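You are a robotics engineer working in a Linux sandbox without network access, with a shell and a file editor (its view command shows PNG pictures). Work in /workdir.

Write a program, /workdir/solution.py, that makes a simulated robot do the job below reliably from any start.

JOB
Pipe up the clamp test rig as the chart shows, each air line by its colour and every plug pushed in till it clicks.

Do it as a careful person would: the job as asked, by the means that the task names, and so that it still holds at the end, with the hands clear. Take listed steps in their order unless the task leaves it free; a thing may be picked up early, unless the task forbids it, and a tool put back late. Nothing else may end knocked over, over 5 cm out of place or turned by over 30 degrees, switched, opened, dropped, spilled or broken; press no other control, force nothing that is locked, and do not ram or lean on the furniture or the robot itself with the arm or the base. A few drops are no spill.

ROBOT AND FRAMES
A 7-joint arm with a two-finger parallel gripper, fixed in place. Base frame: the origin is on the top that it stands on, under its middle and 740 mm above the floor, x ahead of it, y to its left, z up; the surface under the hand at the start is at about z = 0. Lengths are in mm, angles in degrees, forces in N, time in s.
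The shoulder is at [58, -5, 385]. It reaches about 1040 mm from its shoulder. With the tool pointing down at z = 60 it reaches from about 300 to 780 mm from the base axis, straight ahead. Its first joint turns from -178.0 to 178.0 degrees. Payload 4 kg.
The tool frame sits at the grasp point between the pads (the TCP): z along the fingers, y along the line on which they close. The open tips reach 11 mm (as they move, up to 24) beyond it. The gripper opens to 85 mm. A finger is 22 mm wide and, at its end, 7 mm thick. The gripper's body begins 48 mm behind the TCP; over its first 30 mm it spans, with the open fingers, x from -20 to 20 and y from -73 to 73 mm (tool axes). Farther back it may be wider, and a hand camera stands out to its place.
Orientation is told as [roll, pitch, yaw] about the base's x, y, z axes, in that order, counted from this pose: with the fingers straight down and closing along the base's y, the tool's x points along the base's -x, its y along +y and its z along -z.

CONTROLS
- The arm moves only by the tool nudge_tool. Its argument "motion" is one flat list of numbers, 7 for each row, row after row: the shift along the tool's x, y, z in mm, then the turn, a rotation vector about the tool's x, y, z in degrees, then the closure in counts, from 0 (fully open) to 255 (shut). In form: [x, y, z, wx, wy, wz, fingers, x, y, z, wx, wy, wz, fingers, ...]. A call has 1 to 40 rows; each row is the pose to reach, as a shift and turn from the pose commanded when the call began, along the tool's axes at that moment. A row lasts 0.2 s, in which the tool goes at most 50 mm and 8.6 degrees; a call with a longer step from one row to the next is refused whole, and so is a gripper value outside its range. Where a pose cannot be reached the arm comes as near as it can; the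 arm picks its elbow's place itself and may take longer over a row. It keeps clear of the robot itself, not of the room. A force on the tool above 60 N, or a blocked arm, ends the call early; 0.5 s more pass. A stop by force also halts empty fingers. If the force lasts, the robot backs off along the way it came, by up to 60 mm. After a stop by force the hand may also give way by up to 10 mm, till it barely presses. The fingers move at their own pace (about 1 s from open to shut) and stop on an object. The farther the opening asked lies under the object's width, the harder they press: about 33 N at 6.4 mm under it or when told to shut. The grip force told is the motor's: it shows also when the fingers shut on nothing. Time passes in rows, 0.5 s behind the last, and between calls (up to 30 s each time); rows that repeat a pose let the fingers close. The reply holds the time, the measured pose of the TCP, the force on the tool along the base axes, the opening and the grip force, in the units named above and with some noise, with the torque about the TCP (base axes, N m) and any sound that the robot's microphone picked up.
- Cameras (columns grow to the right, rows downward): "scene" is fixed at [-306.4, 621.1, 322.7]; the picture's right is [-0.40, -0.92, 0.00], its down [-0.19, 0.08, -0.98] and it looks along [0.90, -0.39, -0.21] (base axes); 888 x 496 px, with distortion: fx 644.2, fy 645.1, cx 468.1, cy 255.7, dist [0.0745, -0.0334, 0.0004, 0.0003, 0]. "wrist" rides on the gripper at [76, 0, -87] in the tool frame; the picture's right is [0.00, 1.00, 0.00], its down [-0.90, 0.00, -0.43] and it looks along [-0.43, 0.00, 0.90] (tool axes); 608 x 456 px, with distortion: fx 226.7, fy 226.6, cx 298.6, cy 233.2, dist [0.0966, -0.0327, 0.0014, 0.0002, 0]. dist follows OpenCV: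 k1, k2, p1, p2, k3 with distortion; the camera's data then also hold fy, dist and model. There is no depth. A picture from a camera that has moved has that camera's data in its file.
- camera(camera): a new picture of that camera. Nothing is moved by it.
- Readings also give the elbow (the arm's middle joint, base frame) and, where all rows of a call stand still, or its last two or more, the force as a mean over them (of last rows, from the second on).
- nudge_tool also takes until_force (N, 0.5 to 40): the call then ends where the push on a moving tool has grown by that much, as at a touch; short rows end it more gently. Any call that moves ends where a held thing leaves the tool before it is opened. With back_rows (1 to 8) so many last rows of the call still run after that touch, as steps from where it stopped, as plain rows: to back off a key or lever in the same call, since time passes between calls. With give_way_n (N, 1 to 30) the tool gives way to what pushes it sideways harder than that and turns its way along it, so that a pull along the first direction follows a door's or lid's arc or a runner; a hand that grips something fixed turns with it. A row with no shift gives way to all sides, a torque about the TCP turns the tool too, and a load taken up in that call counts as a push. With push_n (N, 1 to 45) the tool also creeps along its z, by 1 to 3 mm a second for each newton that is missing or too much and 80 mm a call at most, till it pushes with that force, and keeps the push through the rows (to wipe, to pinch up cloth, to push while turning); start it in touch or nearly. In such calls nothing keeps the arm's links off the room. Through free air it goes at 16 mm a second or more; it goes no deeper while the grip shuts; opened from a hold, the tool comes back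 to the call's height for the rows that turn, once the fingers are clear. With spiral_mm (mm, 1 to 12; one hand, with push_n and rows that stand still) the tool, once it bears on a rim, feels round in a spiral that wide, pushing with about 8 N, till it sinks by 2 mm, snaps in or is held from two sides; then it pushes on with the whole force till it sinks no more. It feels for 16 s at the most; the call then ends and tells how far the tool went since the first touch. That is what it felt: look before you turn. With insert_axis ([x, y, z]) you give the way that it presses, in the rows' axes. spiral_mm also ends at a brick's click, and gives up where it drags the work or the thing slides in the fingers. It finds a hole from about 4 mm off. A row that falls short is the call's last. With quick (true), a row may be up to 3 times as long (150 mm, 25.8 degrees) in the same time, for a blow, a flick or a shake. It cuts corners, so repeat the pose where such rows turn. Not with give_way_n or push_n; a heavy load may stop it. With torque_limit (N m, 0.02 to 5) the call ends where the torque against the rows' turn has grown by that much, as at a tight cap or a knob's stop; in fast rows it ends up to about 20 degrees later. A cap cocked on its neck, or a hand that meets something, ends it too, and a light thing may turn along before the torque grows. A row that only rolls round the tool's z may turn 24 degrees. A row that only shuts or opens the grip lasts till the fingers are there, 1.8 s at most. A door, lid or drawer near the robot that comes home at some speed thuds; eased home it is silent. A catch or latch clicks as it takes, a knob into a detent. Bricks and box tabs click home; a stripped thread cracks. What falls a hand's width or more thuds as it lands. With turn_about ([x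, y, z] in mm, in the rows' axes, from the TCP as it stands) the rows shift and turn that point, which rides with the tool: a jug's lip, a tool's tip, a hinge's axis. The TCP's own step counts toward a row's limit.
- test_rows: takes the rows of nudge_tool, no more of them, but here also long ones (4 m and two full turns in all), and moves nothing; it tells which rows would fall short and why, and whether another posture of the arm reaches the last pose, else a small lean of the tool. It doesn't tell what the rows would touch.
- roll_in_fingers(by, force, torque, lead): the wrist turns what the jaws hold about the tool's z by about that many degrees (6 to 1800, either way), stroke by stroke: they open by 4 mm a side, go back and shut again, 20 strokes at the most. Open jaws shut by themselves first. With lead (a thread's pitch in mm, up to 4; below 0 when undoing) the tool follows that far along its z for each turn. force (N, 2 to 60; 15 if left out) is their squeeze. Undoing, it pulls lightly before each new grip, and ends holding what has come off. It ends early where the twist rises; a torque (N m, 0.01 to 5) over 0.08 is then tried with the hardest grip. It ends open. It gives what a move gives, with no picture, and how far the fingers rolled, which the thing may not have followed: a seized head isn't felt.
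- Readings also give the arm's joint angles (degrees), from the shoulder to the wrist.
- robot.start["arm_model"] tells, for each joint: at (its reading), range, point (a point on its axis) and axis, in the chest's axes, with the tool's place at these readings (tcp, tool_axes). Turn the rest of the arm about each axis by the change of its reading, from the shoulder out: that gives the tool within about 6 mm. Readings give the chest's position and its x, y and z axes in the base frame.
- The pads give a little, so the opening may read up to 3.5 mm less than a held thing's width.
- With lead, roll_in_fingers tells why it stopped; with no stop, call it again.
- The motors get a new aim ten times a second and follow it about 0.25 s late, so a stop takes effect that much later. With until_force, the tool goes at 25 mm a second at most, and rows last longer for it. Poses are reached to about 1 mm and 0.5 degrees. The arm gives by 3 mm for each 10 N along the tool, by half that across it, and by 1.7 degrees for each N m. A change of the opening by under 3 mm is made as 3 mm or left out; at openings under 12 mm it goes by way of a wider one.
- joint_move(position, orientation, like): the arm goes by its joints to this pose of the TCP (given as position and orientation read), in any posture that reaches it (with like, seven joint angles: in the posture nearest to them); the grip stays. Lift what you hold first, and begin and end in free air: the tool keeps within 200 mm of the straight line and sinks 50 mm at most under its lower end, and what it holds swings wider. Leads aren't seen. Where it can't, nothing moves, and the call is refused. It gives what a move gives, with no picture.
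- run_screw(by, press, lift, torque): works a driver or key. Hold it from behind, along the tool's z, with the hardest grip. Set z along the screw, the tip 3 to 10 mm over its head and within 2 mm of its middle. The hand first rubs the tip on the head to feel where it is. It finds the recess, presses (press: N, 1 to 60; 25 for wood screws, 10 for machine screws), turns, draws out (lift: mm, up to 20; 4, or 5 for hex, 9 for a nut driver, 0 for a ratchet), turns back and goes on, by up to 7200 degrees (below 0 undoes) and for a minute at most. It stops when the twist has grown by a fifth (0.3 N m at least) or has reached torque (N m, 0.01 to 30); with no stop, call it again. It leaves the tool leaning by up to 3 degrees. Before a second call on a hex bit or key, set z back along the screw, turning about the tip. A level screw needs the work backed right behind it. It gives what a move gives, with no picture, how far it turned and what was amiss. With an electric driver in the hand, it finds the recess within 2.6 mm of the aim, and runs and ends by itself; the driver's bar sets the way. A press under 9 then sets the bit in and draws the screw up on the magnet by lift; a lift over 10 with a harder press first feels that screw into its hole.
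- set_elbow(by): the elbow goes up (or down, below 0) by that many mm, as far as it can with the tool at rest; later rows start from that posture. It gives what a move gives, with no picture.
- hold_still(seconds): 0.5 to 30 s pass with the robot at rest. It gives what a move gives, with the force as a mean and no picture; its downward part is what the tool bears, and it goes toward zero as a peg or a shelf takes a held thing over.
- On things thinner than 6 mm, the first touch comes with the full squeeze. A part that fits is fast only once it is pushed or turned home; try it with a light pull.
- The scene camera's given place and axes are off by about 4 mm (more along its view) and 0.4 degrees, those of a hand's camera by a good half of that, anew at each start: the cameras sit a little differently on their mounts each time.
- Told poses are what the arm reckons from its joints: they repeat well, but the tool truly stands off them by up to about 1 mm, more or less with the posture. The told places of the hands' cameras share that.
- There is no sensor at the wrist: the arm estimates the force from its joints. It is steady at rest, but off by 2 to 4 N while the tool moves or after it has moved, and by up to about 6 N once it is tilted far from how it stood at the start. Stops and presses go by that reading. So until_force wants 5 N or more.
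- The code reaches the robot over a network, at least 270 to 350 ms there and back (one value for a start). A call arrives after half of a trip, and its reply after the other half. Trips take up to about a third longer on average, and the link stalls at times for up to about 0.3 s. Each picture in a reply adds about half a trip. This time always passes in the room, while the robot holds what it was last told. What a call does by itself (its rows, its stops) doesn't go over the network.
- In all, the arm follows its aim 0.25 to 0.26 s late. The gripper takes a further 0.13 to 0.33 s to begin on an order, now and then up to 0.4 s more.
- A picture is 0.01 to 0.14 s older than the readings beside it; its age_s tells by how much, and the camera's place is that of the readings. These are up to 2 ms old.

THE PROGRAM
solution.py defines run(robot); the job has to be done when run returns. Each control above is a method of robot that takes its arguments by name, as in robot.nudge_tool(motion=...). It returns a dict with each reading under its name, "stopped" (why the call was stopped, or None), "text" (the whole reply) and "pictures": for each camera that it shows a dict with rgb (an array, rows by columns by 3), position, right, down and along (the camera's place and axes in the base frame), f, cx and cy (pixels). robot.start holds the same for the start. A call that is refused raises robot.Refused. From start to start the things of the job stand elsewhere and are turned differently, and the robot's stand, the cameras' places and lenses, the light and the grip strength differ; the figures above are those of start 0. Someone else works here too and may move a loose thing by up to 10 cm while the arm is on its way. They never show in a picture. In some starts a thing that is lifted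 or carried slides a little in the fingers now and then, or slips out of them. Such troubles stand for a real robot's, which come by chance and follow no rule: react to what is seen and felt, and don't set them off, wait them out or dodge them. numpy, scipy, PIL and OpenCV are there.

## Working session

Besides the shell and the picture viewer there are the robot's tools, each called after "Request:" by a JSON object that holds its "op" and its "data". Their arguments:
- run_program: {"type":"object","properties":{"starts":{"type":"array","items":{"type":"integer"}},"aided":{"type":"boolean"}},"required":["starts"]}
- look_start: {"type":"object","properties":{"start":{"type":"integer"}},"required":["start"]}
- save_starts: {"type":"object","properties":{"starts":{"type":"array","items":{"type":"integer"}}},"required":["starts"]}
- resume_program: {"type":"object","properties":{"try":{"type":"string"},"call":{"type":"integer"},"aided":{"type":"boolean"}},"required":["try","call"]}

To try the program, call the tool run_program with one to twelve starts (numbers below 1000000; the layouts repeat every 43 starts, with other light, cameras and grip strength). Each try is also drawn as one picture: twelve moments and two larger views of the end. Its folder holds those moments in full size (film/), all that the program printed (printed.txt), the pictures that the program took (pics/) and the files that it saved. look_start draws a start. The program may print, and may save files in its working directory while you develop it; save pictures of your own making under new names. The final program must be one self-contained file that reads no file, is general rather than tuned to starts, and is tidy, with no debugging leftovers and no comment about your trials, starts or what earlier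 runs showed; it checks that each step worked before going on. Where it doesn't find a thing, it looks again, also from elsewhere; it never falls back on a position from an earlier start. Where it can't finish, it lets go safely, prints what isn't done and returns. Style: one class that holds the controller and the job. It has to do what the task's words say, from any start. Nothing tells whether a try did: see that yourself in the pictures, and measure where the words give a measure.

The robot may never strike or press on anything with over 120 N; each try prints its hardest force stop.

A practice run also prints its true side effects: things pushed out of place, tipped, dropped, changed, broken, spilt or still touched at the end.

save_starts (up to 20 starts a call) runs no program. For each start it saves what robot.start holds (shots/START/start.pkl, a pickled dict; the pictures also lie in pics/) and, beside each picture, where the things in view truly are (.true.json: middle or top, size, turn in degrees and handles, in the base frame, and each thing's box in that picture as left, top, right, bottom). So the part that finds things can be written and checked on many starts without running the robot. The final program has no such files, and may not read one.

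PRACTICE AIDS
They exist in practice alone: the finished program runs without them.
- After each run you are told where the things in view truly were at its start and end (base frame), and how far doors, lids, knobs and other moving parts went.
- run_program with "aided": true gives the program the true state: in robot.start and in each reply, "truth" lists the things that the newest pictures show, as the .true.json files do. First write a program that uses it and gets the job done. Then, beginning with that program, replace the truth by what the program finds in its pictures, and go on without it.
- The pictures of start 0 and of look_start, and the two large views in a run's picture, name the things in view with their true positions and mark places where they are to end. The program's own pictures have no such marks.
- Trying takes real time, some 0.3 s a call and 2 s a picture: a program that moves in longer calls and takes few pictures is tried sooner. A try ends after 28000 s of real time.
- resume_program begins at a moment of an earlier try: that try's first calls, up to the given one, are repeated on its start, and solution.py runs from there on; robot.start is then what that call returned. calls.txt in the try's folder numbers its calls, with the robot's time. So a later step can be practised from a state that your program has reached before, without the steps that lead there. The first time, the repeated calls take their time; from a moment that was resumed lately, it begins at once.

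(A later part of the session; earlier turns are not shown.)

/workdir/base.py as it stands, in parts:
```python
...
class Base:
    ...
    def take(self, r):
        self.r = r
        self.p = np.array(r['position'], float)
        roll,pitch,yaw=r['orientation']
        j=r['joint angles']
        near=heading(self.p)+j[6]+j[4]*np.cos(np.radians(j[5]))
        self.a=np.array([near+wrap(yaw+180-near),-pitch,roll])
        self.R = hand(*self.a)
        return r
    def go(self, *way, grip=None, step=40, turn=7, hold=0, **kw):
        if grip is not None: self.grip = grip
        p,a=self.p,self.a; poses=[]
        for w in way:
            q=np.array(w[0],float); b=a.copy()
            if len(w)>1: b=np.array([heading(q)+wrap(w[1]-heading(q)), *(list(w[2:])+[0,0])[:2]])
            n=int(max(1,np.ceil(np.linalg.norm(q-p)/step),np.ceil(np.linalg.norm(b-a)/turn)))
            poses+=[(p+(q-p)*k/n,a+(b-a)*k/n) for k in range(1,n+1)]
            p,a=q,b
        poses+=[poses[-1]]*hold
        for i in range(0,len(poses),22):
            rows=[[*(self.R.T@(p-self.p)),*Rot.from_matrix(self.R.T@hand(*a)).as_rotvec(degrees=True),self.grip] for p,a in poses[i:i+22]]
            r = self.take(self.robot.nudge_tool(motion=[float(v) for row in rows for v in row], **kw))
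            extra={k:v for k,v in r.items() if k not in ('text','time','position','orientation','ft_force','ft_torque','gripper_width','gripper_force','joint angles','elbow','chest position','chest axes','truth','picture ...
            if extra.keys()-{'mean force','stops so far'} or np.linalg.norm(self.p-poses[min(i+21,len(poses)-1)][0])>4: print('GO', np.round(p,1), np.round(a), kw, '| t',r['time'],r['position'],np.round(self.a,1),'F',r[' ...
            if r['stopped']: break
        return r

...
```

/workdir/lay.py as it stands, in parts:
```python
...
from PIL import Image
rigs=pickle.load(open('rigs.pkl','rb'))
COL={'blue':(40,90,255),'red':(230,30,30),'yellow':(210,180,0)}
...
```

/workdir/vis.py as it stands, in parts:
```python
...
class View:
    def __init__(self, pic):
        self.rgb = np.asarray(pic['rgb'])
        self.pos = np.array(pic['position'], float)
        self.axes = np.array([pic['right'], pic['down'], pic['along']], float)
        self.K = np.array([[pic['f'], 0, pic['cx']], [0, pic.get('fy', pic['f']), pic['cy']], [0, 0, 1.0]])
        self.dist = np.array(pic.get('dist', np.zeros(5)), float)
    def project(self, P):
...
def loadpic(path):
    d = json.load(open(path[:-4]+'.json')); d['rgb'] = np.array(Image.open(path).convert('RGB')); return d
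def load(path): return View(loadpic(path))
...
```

View /workdir/view/z.png

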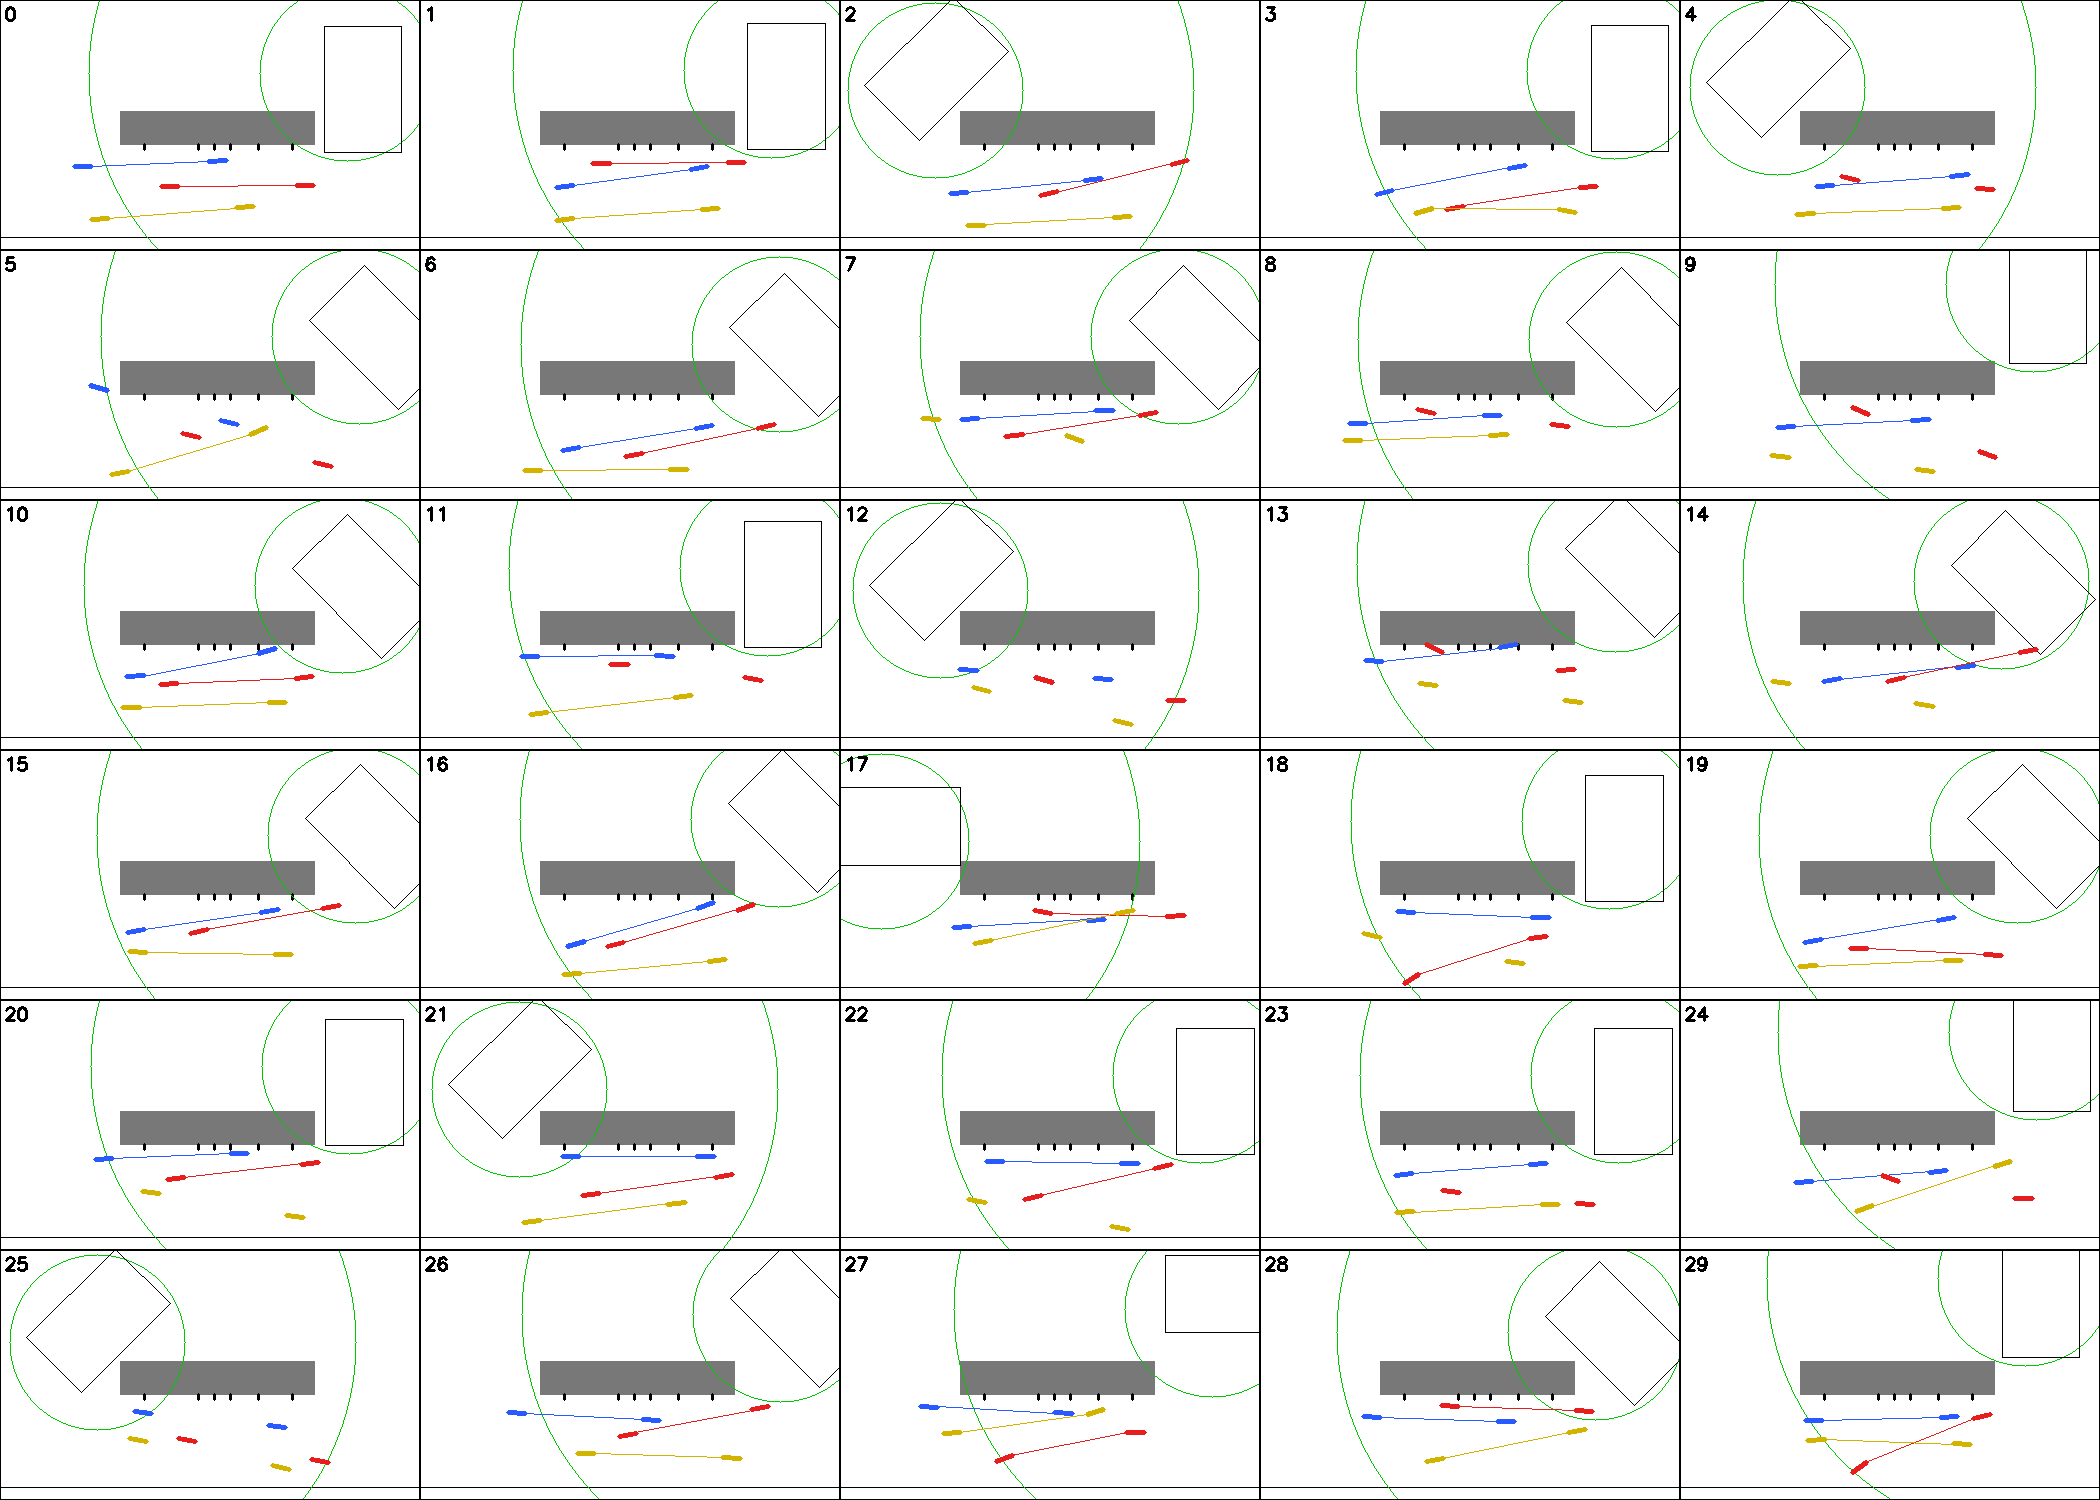

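```bash
cd /workdir && python - <<'EOF'
import pickle, numpy as np, cv2
from vis import *
rigs=pickle.load(open('rigs.pkl','rb'))
ims=[]
for k in range(30):
    d=pickle.load(open(f'shots/{k}/start.pkl','rb'))
    x,y,th=rigs[k]; O=np.array([x,y]); S=np.array([np.cos(th),np.sin(th)]); N=np.array([S[1],-S[0]])
    p=np.array(d['position']); b=np.array(d['arm_model'][ 'joints'][0]['point'][:2]) if isinstance(d['arm_model'],dict) and 'joints' in d['arm_model'] else np.zeros(2)
    b=b+np.array(d['chest position'][:2])
    print(k,'tcp',np.round([(p[:2]-O)@S,(p[:2]-O)@N,p[2]]),'J1',np.round([(b-O)@S,(b-O)@N]),'b',np.round(b),'ori',d['orientation'],'J',np.round(d['joint angles']).astype(int),round(d['chest position'][2]))
    if k in (0,2,5,7,14,17,12,28,26):
        v=View(d['pictures']['scene']); im=np.clip(v.rgb*1.6,0,255).astype(np.uint8)
        for z in (100,70):
            pts=np.array([(-90,-135,z),(125,-135,z),(125,215,z),(-90,215,z),(-90,-135,z)],float)
            pts=np.concatenate([np.linspace(a,c,30) for a,c in zip(pts[:-1],pts[1:])])
            for uv in v.project(pts):
                if abs(uv).max()<3000: cv2.circle(im,tuple(int(t) for t in uv),2,(255,0,0),-1)
        cv2.putText(im,str(k),(10,30),0,1,(255,255,0),2)
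        ims.append(cv2.resize(im,None,fx=0.7,fy=0.7,interpolation=cv2.INTER_AREA))
print(d['arm_model']); print(d.keys())
Image.fromarray(np.vstack([np.hstack(ims[i:i+3]) for i in range(0,9,3)])).save('view/z.png')
EOF
```

```text
0 tcp [  87. -111.  359.] J1 [ 625. -190.] b [-0.  0.] ori [-0.1, -0.1, 0.2] J [-22  36 -55  80  30  78 146] 385
1 tcp [318. 133. 372.] J1 [ 635. -200.] b [0. 0.] ori [0.0, 0.0, 0.0] J [ 49  17  -4  92   1  71 126] 385
2 tcp [203.  70. 382.] J1 [-173. -195.] b [-0.  0.] ori [0.0, 0.0, 0.0] J [-32  26 -64  93  24  76 145] 385
3 tcp [196. -94. 389.] J1 [ 645. -195.] b [ 0. -0.] ori [0.1, 0.0, -0.1] J [-23  21 -52  92  17  75 148] 385
4 tcp [161. 233. 375.] J1 [-166. -202.] b [0. 0.] ori [0.0, 0.0, 0.1] J [  21   30   50   81  -23   79 -151] 385
5 tcp [103. -74. 332.] J1 [ 643. -198.] b [-0. -0.] ori [0.0, 0.1, 0.1] J [ -23   30   20   81  -11   71 -135] 385
6 tcp [156.  63. 283.] J1 [ 643. -177.] b [0. 0.] ori [0.0, 0.0, 0.1] J [   2   34   38   90  -22   64 -139] 385
7 tcp [212. 195. 288.] J1 [ 587. -198.] b [0. 0.] ori [0.0, 0.0, 0.0] J [-34  46 -64  88  42  74 143] 385
8 tcp [158.  67. 372.] J1 [ 636. -191.] b [ 0. -0.] ori [0.0, -0.1, 0.1] J [  10   30   48   81  -23   79 -142] 385
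9 tcp [558. 120. 341.] J1 [ 640. -300.] b [0. 0.] ori [0.0, 0.0, -0.1] J [83 19 -6 96  2 65 91] 385
10 tcp [ 38. -72. 312.] J1 [ 598. -201.] b [0. 0.] ori [0.0, 0.0, 0.0] J [ -23   34   21   79  -12   70 -135] 385
11 tcp [432. 212. 364.] J1 [ 625. -205.] b [0. 0.] ori [0.0, 0.0, -0.1] J [ 68  20  -5  90   2  70 106] 385
12 tcp [227.  55. 389.] J1 [-159. -195.] b [-0.  0.] ori [0.0, -0.1, 0.0] J [-34  34 -79  92  33  82 132] 385
13 tcp [505. 183. 312.] J1 [ 633. -258.] b [0. 0.] ori [0.0, 0.1, 0.1] J [ 13  22 -26 101  11  60 137] 385
14 tcp [  90. -150.  286.] J1 [ 537. -212.] b [ 0. -0.] ori [0.0, 0.0, 0.0] J [ -38   21    6  105   -2   54 -135] 385
15 tcp [ 103. -105.  316.] J1 [ 633. -202.] b [0. 0.] ori [0.1, 0.0, 0.0] J [ -31   29   13   86   -7   66 -135] 385
16 tcp [237.  63. 303.] J1 [ 640. -244.] b [ 0. -0.] ori [0.0, 0.0, 0.1] J [  27   32   56   96  -29   67 -144] 385
17 tcp [ 176. -150.  307.] J1 [-280. -205.] b [0. 0.] ori [-0.1, 0.0, 0.1] J [85 26 -8 93  4 62 86] 385
18 tcp [120.  -6. 286.] J1 [ 630. -195.] b [0. 0.] ori [0.2, 0.0, -0.2] J [  0  36 -37  88  23  64 138] 385
19 tcp [134. 167. 284.] J1 [ 583. -201.] b [0. 0.] ori [0.0, 0.0, 0.0] J [  20   40   48   83  -30   70 -149] 385
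20 tcp [200. -48. 297.] J1 [ 630. -210.] b [-0.  0.] ori [0.0, -0.1, 0.0] J [ -5  25 -40 103  18  59 138] 385
21 tcp [-11. 209. 292.] J1 [-163. -198.] b [0. 0.] ori [0.0, 0.0, 0.0] J [  -6   19   30  109  -11   55 -140] 385
22 tcp [327. 187. 357.] J1 [ 660. -185.] b [0. 0.] ori [0.0, 0.0, 0.0] J [ 49  23  -6  86   3  70 124] 385
23 tcp [342. 252. 294.] J1 [ 655. -185.] b [ 0. -0.] ori [0.0, 0.0, 0.1] J [ 55  32  -8  84   5  64 116] 385
24 tcp [ 199. -210.  358.] J1 [ 650. -305.] b [-0. -0.] ori [0.1, 0.0, 0.0] J [-20  21 -46  96  16  69 150] 385
25 tcp [324.  46. 329.] J1 [-166. -187.] b [-0. -0.] ori [-0.1, 0.0, 0.0] J [ -3  34 -42  83  23  72 139] 385
26 tcp [412. 144. 352.] J1 [ 647. -258.] b [ 0. -0.] ori [0.0, 0.0, 0.0] J [-18  24 -49  96  19  69 144] 385
27 tcp [432. 178. 355.] J1 [ 640. -295.] b [0. 0.] ori [0.1, 0.0, 0.0] J [  -4   25   34   87  -14   72 -140] 385
28 tcp [371. 274. 353.] J1 [ 576. -208.] b [0. 0.] ori [0.0, -0.1, 0.1] J [  0  30 -39  84  19  73 139] 385
29 tcp [  92. -188.  344.] J1 [ 620. -315.] b [0. 0.] ori [0.0, 0.0, 0.0] J [-14  36 -51  82  28  76 142] 385
{'at': [-14.17, 35.75, -50.87, 81.87, 27.92, 75.48, 141.66], 'range': [[-175.0, 175.0], [-126.0, 126.0], [-175.0, 175.0], [2.0, 145.0], [-175.0, 175.0], [-117.0, 117.0], [-175.0, 175.0]], 'point': [[60.0, 0.0, -128.3], [58.7, -5.2, 0.0], [176.3, -41.5, 170.8], [292.6, -66.7, 344.4], [448.0, 63.3, 295.1], [528.4, 127.0, 268.6], [528.3, 127.2, 101.2]], 'axis': [[0.0, 0.0, 1.0], [0.2447, 0.9696, 0.0], [-0.5665, 0.143, -0.8116], [-0.4559, 0.766, 0.4532], [-0.7597, -0.6002, 0.2503], [-0.62, 0.7846, -0.0002], [-0.0005, -0.0001, 1.0]], 'slides': [False, False, False, False, False, False, False], 'tcp': [528.4, 127.2, -40.9], 'tool_axes': [[-1.0, 0.0003, -0.0005], [0.0003, 1.0, 0.0001], [0.0005, 0.0001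, -1.0]]}
dict_keys(['stopped', 'text', 'time', 'position', 'orientation', 'ft_force', 'ft_torque', 'gripper_width', 'gripper_force', 'joint angles', 'elbow', 'chest position', 'chest axes', 'pictures', 'arm_model'])
```

View /workdir/view/z.png

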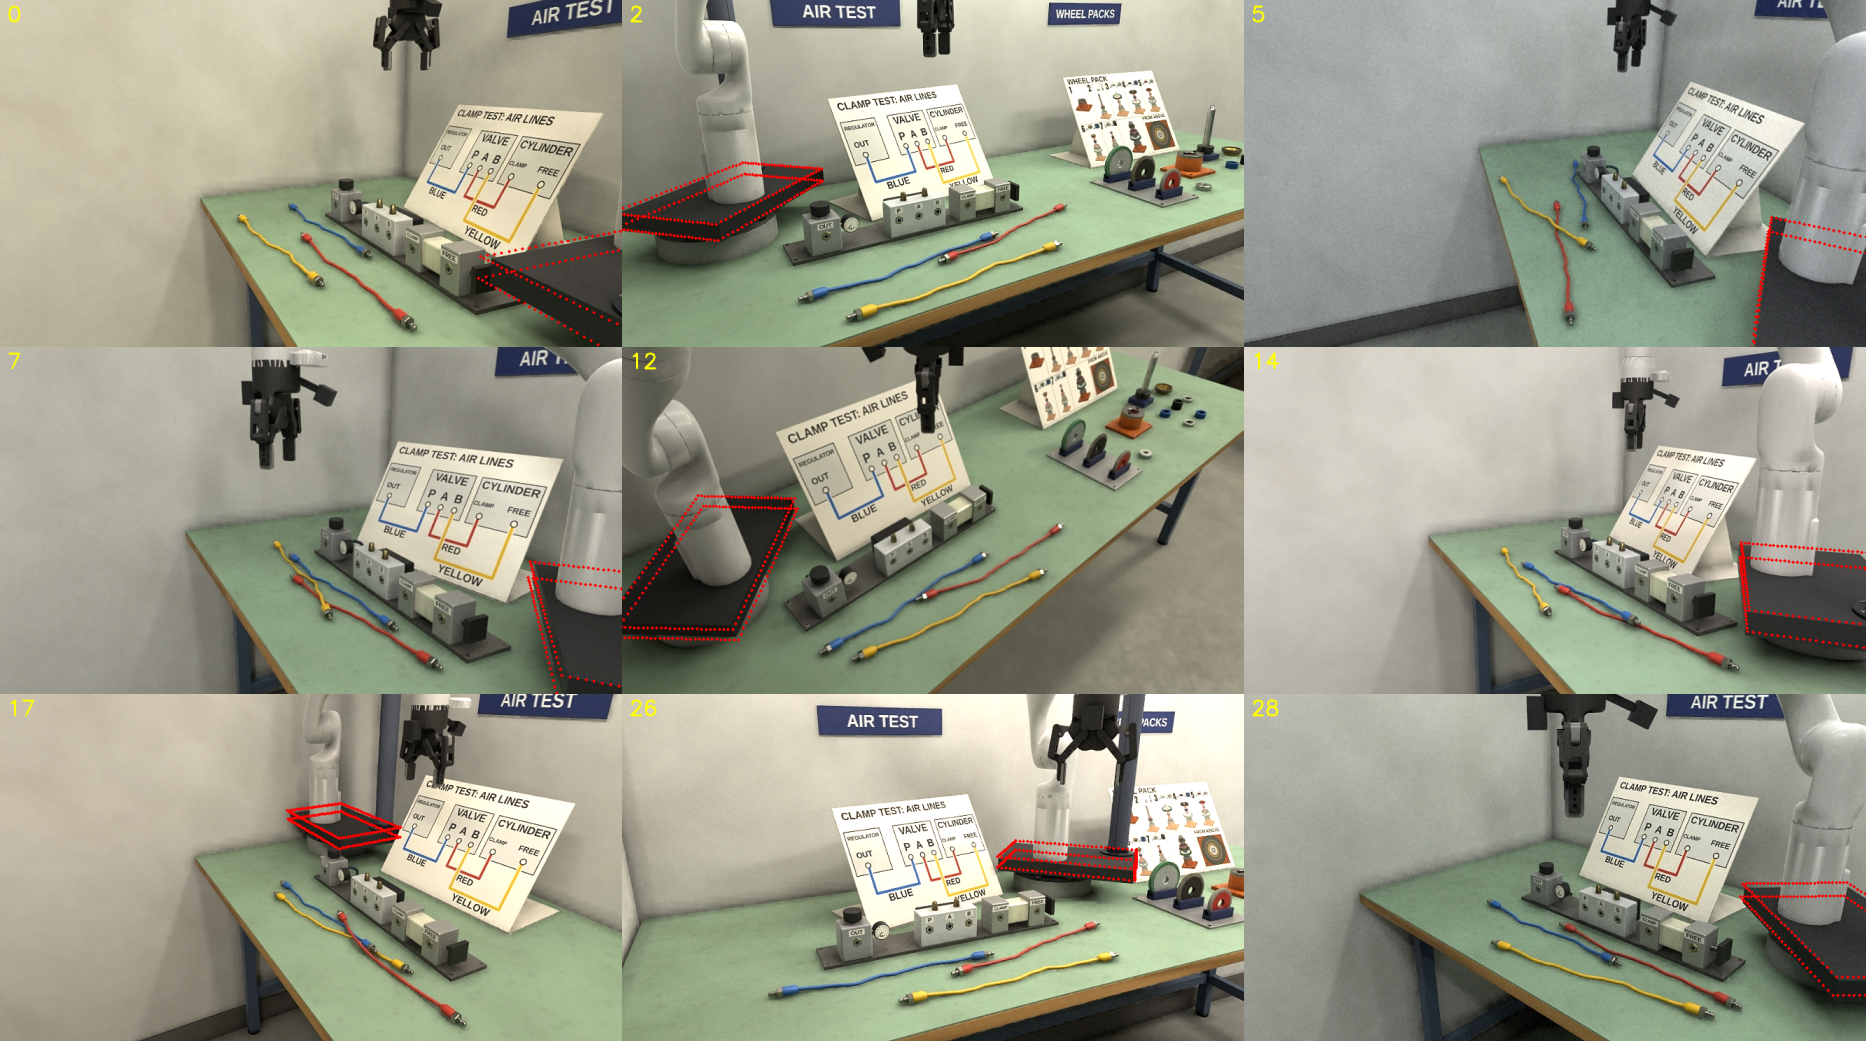

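```bash
cd /workdir && python - <<'EOF'
import pickle, numpy as np, cv2
from vis import *
ims=[]
for k in range(30):
    d=pickle.load(open(f'shots/{k}/start.pkl','rb'))
    v=View(d['pictures']['scene']); im=np.clip(v.rgb*1.6,0,255).astype(np.uint8)
    zs=np.arange(100,1200,50.); uv=v.project(np.c_[np.full(len(zs),-55),np.full(len(zs),170),zs])
    ok=(uv[:,0]>0)&(uv[:,0]<888)&(uv[:,1]>0)&(uv[:,1]<496)
    if ok.any():
        print(k,zs[ok].max(),np.round(v.pos),end=' | ')
        for p,z in zip(uv[ok],zs[ok]): cv2.circle(im,tuple(int(t) for t in p),2,(255,0,0),-1)
        cv2.putText(im,str(k),(10,30),0,1,(255,255,0),2)
        ims.append((zs[ok].max(),k,cv2.resize(im,None,fx=0.8,fy=0.8,interpolation=cv2.INTER_AREA)))
ims=[i[2] for i in sorted(ims,key=lambda t:-t[0])][:4]
while len(ims)<4: ims.append(ims[0]*0)
Image.fromarray(np.vstack([np.hstack(ims[i:i+2]) for i in range(0,4,2)])).save('view/z.png')
EOF
```

```text
2 450.0 [ 697. -755.  413.] | 3 150.0 [250. 542. 977.] | 4 300.0 [1206.  100.  714.] | 9 500.0 [ 808. 1153.  348.] | 11 250.0 [-336.  677.  406.] | 12 400.0 [ 507. -577.  752.] | 17 450.0 [ 709. 1201.  476.] | 21 200.0 [1004.  178.  878.] | 23 100.0 [-313.  689.  377.] | 25 500.0 [ 696. -776.  440.] | 26 500.0 [1353.  192.  426.] | 
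```

View /workdir/view/z.png

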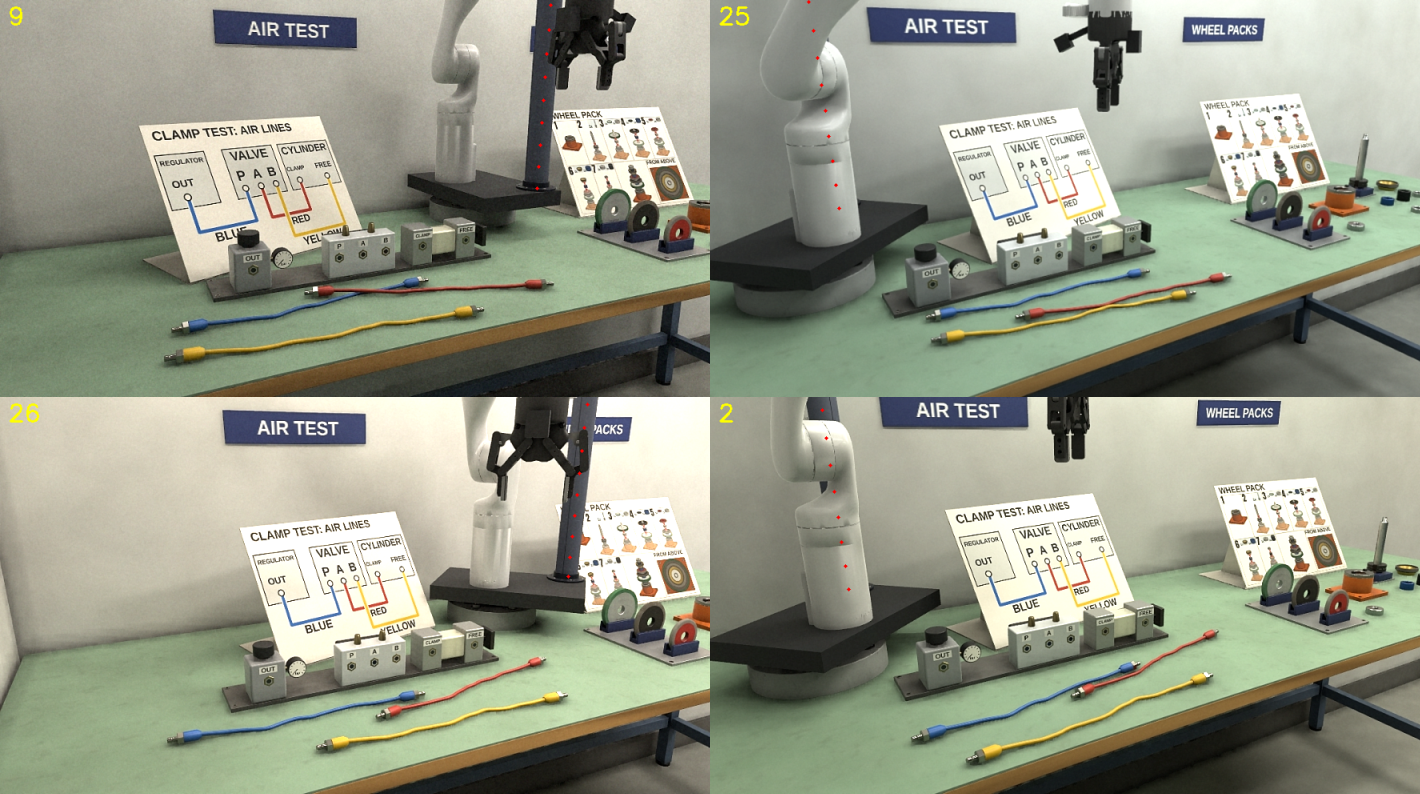

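```bash
cd /workdir && cat > part_a.py <<'EOF'
"""Pipes up the clamp test rig: reads the chart, finds the air lines and clicks each plug into its port.

The job is planned in the rig's frame: u runs along the rig towards the robot's side, n out of the rig's
face and z up. A hand pose is [u, n, z, heading, lean, roll]: the heading is the way that a held plug
points, with the hand camera behind it; lean swings the fingers forwards and roll to the side.
"""
from types import SimpleNamespace

import cv2
import numpy as np
from scipy import ndimage, optimize, sparse
from scipy.spatial.transform import Rotation

UP = np.array([0.0, 0.0, 1.0])

# The rig, seen from the front.
PORT_NAMES = ['OUT', 'P', 'A', 'B', 'CLAMP', 'FREE']
PORT_PLACES = np.array([0.0, 150.3, 195.3, 240.3, 317.5, 413.5])
PORT_HEIGHT = 45.0
SOCKET_FRONT = 1.8

# The air lines. Hues are (green, warm) against the bench.
HUES = {'blue': (-0.14, -0.95), 'red': (-0.50, 1.0), 'yellow': (0.33, 1.33)}

# The robot.
SHOULDER = np.array([60.0, 0.0, 385.0])
TOOL_LENGTH = 310.0
FACING, ALONG, BACK = 270.0, 360.0, 180.0


def unit(heading):
    """Level unit vector(s) for heading(s) in degrees."""
    angle = np.radians(heading)
    return np.stack([np.cos(angle), np.sin(angle), np.zeros_like(angle)], -1)


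def heading_of(vector, near=0.0):
    """Heading of a vector in degrees, within half a turn of `near`."""
    heading = np.degrees(np.arctan2(vector[..., 1], vector[..., 0]))
    return near + (heading - near + 180) % 360 - 180


def tool_axes(pose):
    """The ways that a held plug and the fingers point at a hand pose."""
    lean, roll = np.radians(pose[4:6])
    ahead = unit(pose[3]) * np.cos(lean) + UP * np.sin(lean)
    down = unit(pose[3]) * np.sin(lean) - UP * np.cos(lean)
    return ahead, down * np.cos(roll) + unit(pose[3] + 90) * np.sin(roll)


def view_of(picture, fix=(0, 0, 0, 0, 0, 0)):
    """A picture with its camera, shifted and turned on its mount by `fix`."""
    axes = np.array([picture['right'], picture['down'], picture['along']], float)
    return SimpleNamespace(
        rgb=np.asarray(picture['rgb']),
        place=np.array(picture['position'], float) + np.array(fix[:3]) @ axes,
        axes=Rotation.from_rotvec(fix[3:], degrees=True).as_matrix() @ axes,
        focal=np.array([picture['f'], picture.get('fy', picture['f'])]),
        centre=np.array([picture['cx'], picture['cy']]),
        dist=np.array(picture.get('dist', np.zeros(5)), float))


def project(view, points):
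    """Pixels of points; far outside the picture for points that the camera cannot see."""
    seen = (np.asarray(points, float) - view.place) @ view.axes.T
    depth = np.maximum(seen[..., 2], 1e-3)
    x, y = seen[..., 0] / depth, seen[..., 1] / depth
    r2 = x * x + y * y
    k1, k2, p1, p2, k3 = view.dist
    gain = 1 + r2 * (k1 + r2 * (k2 + r2 * k3))
    bent = np.stack([x * gain + 2 * p1 * x * y + p2 * (r2 + 2 * x * x),
                     y * gain + p1 * (r2 + 2 * y * y) + 2 * p2 * x * y], -1)
    return np.where((r2 < 2.6)[..., None], bent * view.focal + view.centre, -1e4)


def sample(view, image, points):
    """What an image of the view holds at a two-dimensional array of points."""
    return cv2.remap(image, project(view, points).astype(np.float32), None, cv2.INTER_LINEAR)


def chroma(rgb):
    """Lightness, greenness and warmth of each pixel; the last two do not change in shade."""
    red, green, blue = np.moveaxis(np.log(rgb.astype(np.float32) + 8), -1, 0)
    return np.stack([(red + green + blue) / 3, green - (red + blue) / 2, red - blue], -1)


def rig_pattern():
    """Points (s, n, z) on and around the rig, with weights for how green and how light they look."""
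    groups = [(np.arange(-60, 480, 25), [14], 0, 1.6, 0), ([-85, 495], [-20, 0], 0, 1, 0),
              ([-50, -38, 42, 60, 80, 100, 118, 278, 450, 465], [-6], 8, -1, -1.5),
              (np.arange(-55, 470, 35), [0], 4, -0.5, -1),
              ([-15, 15, 140, 172, 218, 250, 317, 413], [0], 24, -1, 0.5), ([172, 218], [0], 45, -1, 1),
              ([145, 195, 245, 317, 413], [-12], 78, -1, 2), ([355, 375], [-12], 66, 0, 2),
              ([0], [-26], 95, -1, -3)]
    pattern = np.array([(s, n, z, green, light) for along, out, z, green, light in groups
                        for s in along for n in out], float)
    pattern[:, 3:] -= pattern[:, 3:].mean(0)
    return pattern


def rig_guesses(view, cell=5):
    """The likeliest places (x, y, heading) of the rig's middle in a picture, best first."""
    light, green, warm = cv2.split(chroma(cv2.GaussianBlur(view.rgb, (0, 0), 0.8)))
    bench = (green > 0.13) & (green < 0.4) & (np.abs(warm) < 0.6)
    if not bench.any():
        return []
    features = np.dstack([np.clip((green - 0.08) / 0.08, 0, 1) * (np.abs(warm) < 0.8),
                          np.clip((light - np.median(light[bench])) / 0.45, -1, 1)]).astype(np.float32)
    pattern, steps, pad = rig_pattern(), np.arange(-1200.0, 1200, cell), 300 // cell + 1
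    ground = np.dstack([*np.meshgrid(steps, steps), np.zeros((len(steps), len(steps)))])
    layers = {z: cv2.split(sample(view, features, ground + z * UP)) for z in set(pattern[:, 2])}
    size, found = len(steps) - 2 * pad, []
    for heading in np.arange(0, 360, 2.5):
        score = np.zeros((size, size), np.float32)
        for s, n, z, *weights in pattern:
            offset = (s - PORT_PLACES[-1] / 2) * unit(heading) + n * unit(heading - 90)
            i, j = np.round(offset[:2] / cell).astype(int) + pad
            for layer, weight in zip(layers[z], weights):
                cv2.scaleAdd(layer[j:j + size, i:i + size], weight, score, score)
        j, i = np.unravel_index(score.argmax(), score.shape)
        found.append((score[j, i], np.array([steps[i + pad], steps[j + pad], heading])))
    guesses = []
    for _, guess in sorted(found, key=lambda item: -item[0]):
        if all(np.linalg.norm(guess[:2] - other[:2]) > 80 for other in guesses):
            guesses.append(guess)
    return guesses[:2]


def sockets_of(rig):
    """The middles of the six sockets in the base frame, for rig place(s) (x, y, heading)."""
    rig = np.asarray(rig, float)[..., None, :]
    middle = np.concatenate([rig[..., :2], np.full_like(rig[..., :1], PORT_HEIGHT)], -1)
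    return middle + (PORT_PLACES - PORT_PLACES[-1] / 2)[:, None] * unit(rig[..., 2])


def find_sockets(view, rig, slack, cell=0.5):
    """Finds the row of sockets within `slack` mm of a rig place: {port: pixel} for those in sight."""
    x, y = np.meshgrid(*[np.arange(-11, 11.1, cell)] * 2)
    flats = np.max([np.abs(x * np.cos(a) + y * np.sin(a)) for a in np.radians([0, 60, 120])], 0)
    socket = np.select([np.hypot(x, y) < 3.9, (flats > 5.7) & (flats < 8)], [0.2, 0.55], 1.0)
    socket = cv2.GaussianBlur(socket.astype(np.float32), (0, 0), 0.6 / cell)
    first, along, out = sockets_of(rig)[0], unit(rig[2]), unit(rig[2] - 90)
    margin = np.array([slack + 20, 2 * slack + 20])
    s, z = np.meshgrid(np.arange(-margin[0], PORT_PLACES[-1] + margin[0], cell), np.arange(-margin[1], margin[1], cell))
    face = sample(view, view.rgb.mean(-1, dtype=np.float32), first + s[..., None] * along + z[..., None] * UP)
    match = cv2.matchTemplate(face, socket, cv2.TM_CCOEFF_NORMED)
    corner = 11 - margin

    shifts = np.arange(-slack, slack + 1, 2.0)
    trials = rig + np.stack(np.meshgrid(shifts, shifts, shifts[::2] / 6), -1).reshape(-1, 3)
    rays = sockets_of(trials) - view.place
    hits = view.place + rays * ((first - view.place) @ out / (rays @ out))[..., None] - first
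    cells = (np.stack([hits @ along, hits @ UP], -1) - corner) / cell
    near = ndimage.maximum_filter(match, 7)
    score = ndimage.map_coordinates(near, [cells[..., 1], cells[..., 0]], order=0).clip(0.3).sum(1)

    found = {}
    for port, (i, j) in enumerate(np.round(cells[score.argmax()]).astype(int)):
        patch = match[max(j - 8, 0):j + 9, max(i - 8, 0):i + 9]
        if patch.shape == (17, 17) and patch.max() > 0.72:
            dj, di = ndimage.center_of_mass((patch - patch.max() + 0.1).clip(0))
            s, z = corner + cell * np.array([i - 8 + di, j - 8 + dj])
            found[port] = project(view, first + s * along + z * UP)
    return found


def fit_rig(sightings, rig):
    """The rig's place and the hand camera's error on its mount that explain the sockets seen."""
    def misses(values):
        sockets = sockets_of(values[:3])
        seen = [project(view_of(picture, values[3:]), sockets[port]) - pixel
                for picture, found in sightings for port, pixel in found.items()]
        return np.concatenate([*seen, values[3:] * 0.3 / np.array([2, 2, 5, 0.3, 0.3, 0.3])])

    fit = optimize.least_squares(misses, np.r_[rig, np.zeros(6)], loss='soft_l1', f_scale=0.5)
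    return fit.x[:3], fit.x[3:], np.median(np.abs(fit.fun[:-6]))
EOF
cat > part_b.py <<'EOF'


class Piper:
    """Drives the arm and does the job."""

    def __init__(self, robot):
        self.robot = robot
        self.reading = robot.start
        self.closure = 0
        self.fix = np.zeros(6)
        self.origin, self.axes = np.zeros(3), np.eye(3)
        self.aim = self.measured()

    # Frames

    def set_rig(self, rig):
        """Lays the working frame on the rig, with u running towards the robot's side."""
        sockets, along, out = sockets_of(rig), unit(rig[2]), unit(rig[2] - 90)
        if (SHOULDER - sockets.mean(0)) @ along < 0:
            along = -along
        self.axes = np.array([along, out, UP])
        self.origin = sockets[np.argmin(sockets @ along)] - SOCKET_FRONT * out - PORT_HEIGHT * UP
        self.ports = (sockets - self.origin) @ along
        self.shoulder = self.axes @ (SHOULDER - self.origin)

    def measured(self):
        """The tool's place and axes in the base frame, as last read."""
        turn = Rotation.from_euler('xyz', self.reading['orientation'], degrees=True).as_matrix()
        return np.array(self.reading['position'], float), turn @ np.diag([-1.0, 1.0, -1.0])

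    def to_base(self, pose):
        ahead, down = np.array(tool_axes(pose)) @ self.axes
        return self.origin + pose[:3] @ self.axes, np.column_stack([-ahead, np.cross(ahead, down), down])

    def to_pose(self, place, turn):
        """The hand pose of a tool frame, its heading counted as the wrist is now wound."""
        point, ahead, down = self.axes @ (place - self.origin), -self.axes @ turn[:, 0], self.axes @ turn[:, 2]
        joints = self.reading['joint angles']
        wound = (joints[6] + joints[4] * np.cos(np.radians(joints[5]))) * np.linalg.det(self.axes)
        heading = heading_of(ahead, self.inwards(point) + wound)
        return np.r_[point, heading, np.degrees(np.arcsin([ahead[2], down @ unit(heading + 90)]))]

    def inwards(self, point):
        """The heading from a point to the robot: the middle of the wrist's turning range there."""
        return heading_of(self.shoulder - point[:3], FACING)

    @property
    def pose(self):
        return self.to_pose(*self.measured())

    # Moving and looking

    def go(self, *poses, step=40, hold=0, **options):
        """Moves through the poses in straight lines; tells why it stopped, if it did."""
        way = [self.to_pose(*self.aim)]
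        for pose in poses:
            change = np.array(pose, float) - way[-1]
            count = int(max(np.linalg.norm(change[:3]) / step, np.linalg.norm(change[3:]) / 7)) + 1
            way += list(way[-1] + np.outer(np.arange(1, count + 1) / count, change))
        frames = [self.to_base(pose) for pose in way[1:] + way[-1:] * hold]
        for first in range(0, len(frames), 22):
            place, turn = self.aim
            rows = [[*(turn.T @ (to - place)), *Rotation.from_matrix(turn.T @ axes).as_rotvec(degrees=True), self.closure]
                    for to, axes in frames[first:first + 22]]
            self.reading = self.robot.nudge_tool(motion=np.ravel(rows).tolist(), **options)
            if self.reading['stopped']:
                self.aim = self.measured()
                return self.reading['stopped']
            self.aim = frames[first + len(rows) - 1]
        return None

    def move(self, *poses, step=40):
        """Moves through free air and makes sure that the hand has arrived."""
        stopped = self.go(*poses, step=step)
        if stopped:
            raise RuntimeError(stopped)
        miss = self.pose - poses[-1]
        if np.linalg.norm(miss[:3]) > 5 or np.linalg.norm(miss[3:]) > 4:
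            self.aim = self.measured()
            raise RuntimeError('the hand fell short of its aim')

    def travel(self, pose, height=150):
        """Goes to a pose over the top of the rig and the air lines."""
        here, above = self.pose, np.array(pose, float)
        here[2] = max(here[2], height)
        above[2] = max(above[2], height)
        self.move(here, above, pose)

    def picture(self, camera='wrist'):
        return self.robot.camera(camera=camera)['pictures'][camera]

    # Finding the rig

    def find_rig(self):
        """Finds the rig roughly in a wide picture, then exactly by its sockets."""
        for picture in (self.robot.start['pictures']['scene'], self.robot.start['pictures']['wrist']):
            for guess in rig_guesses(view_of(picture)):
                if self.measure_rig(guess):
                    return
        raise RuntimeError('the rig was not found')

    def measure_rig(self, rig):
        """Looks at the sockets from several sides, which also calibrates the hand camera."""
        self.set_rig(rig)
        self.travel([205, 90, 340, FACING, 0, 0], height=340)
        sightings, slack = [], 48
        for pose in ([205, 90, 210, FACING, 20, 0], [310, 70, 140, FACING - 40, 20, 0],
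                     [170, 70, 140, FACING + 40, 20, 0], [330, 50, 115, FACING, 20, 0],
                     [110, 50, 115, FACING, 20, 0]):
            self.move(pose)
            picture = self.picture()
            found = find_sockets(view_of(picture, self.fix), rig, slack)
            if not sightings and len(found) < 4:
                return False
            sightings.append((picture, found))
            rig, self.fix, miss = fit_rig(sightings, rig)
            self.set_rig(rig)
            slack = 8
        self.sightings = sightings
        return miss < 0.8 and sum(len(found) for _, found in sightings) >= 12
EOF
cat > dev1.py <<'EOF'


def run(robot):
    np.set_printoptions(precision=2, suppress=True, linewidth=200)
    p = Piper(robot)
    p.find_rig()
    print('FIX', p.fix.tolist()); print('ORIGIN', p.origin.tolist()); print('AXES', p.axes.tolist())
    print([sorted(f) for _, f in p.sightings], 'shoulder', p.shoulder, np.round(p.reading['joint angles']))
    p.travel([205, -20, 340, FACING, 35, 0]); p.picture()
    p.move([280, 90, 335, FACING, 0, 0]); p.picture()
    print('time', p.reading['time'], np.round(p.reading['joint angles']))
EOF
cat part_a.py part_b.py dev1.py > solution.py && python -c "
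import solution as S, pickle, time
d=pickle.load(open('shots/0/start.pkl','rb')); t=time.time(); print(S.rig_guesses(S.view_of(d['pictures']['scene'])),time.time()-t)
from vis import loadpic
import glob
for f in sorted(glob.glob('runs/004_start0/pics/*wrist.png'))[3:10]:
    t=time.time(); print(f, S.find_sockets(S.view_of(loadpic(f)), S.np.array([410,220,183.]),48).keys(), time.time()-t)
"
```

```text
[array([420., 190., 180.]), array([710., 460.,   0.])] 2.7241969108581543
runs/004_start0/pics/009_wrist.png dict_keys([2, 3, 4]) 0.3765568733215332
runs/004_start0/pics/011_wrist.png dict_keys([1, 2, 3, 4, 5]) 0.23225760459899902
runs/004_start0/pics/013_wrist.png dict_keys([4, 5]) 0.22695159912109375
runs/004_start0/pics/016_wrist.png dict_keys([4, 5]) 0.21787166595458984
runs/004_start0/pics/018_wrist.png dict_keys([1, 2]) 0.2127363681793213
runs/004_start0/pics/022_wrist.png dict_keys([3]) 0.17852210998535156
runs/004_start0/pics/025_wrist.png dict_keys([2]) 0.2206425666809082
```

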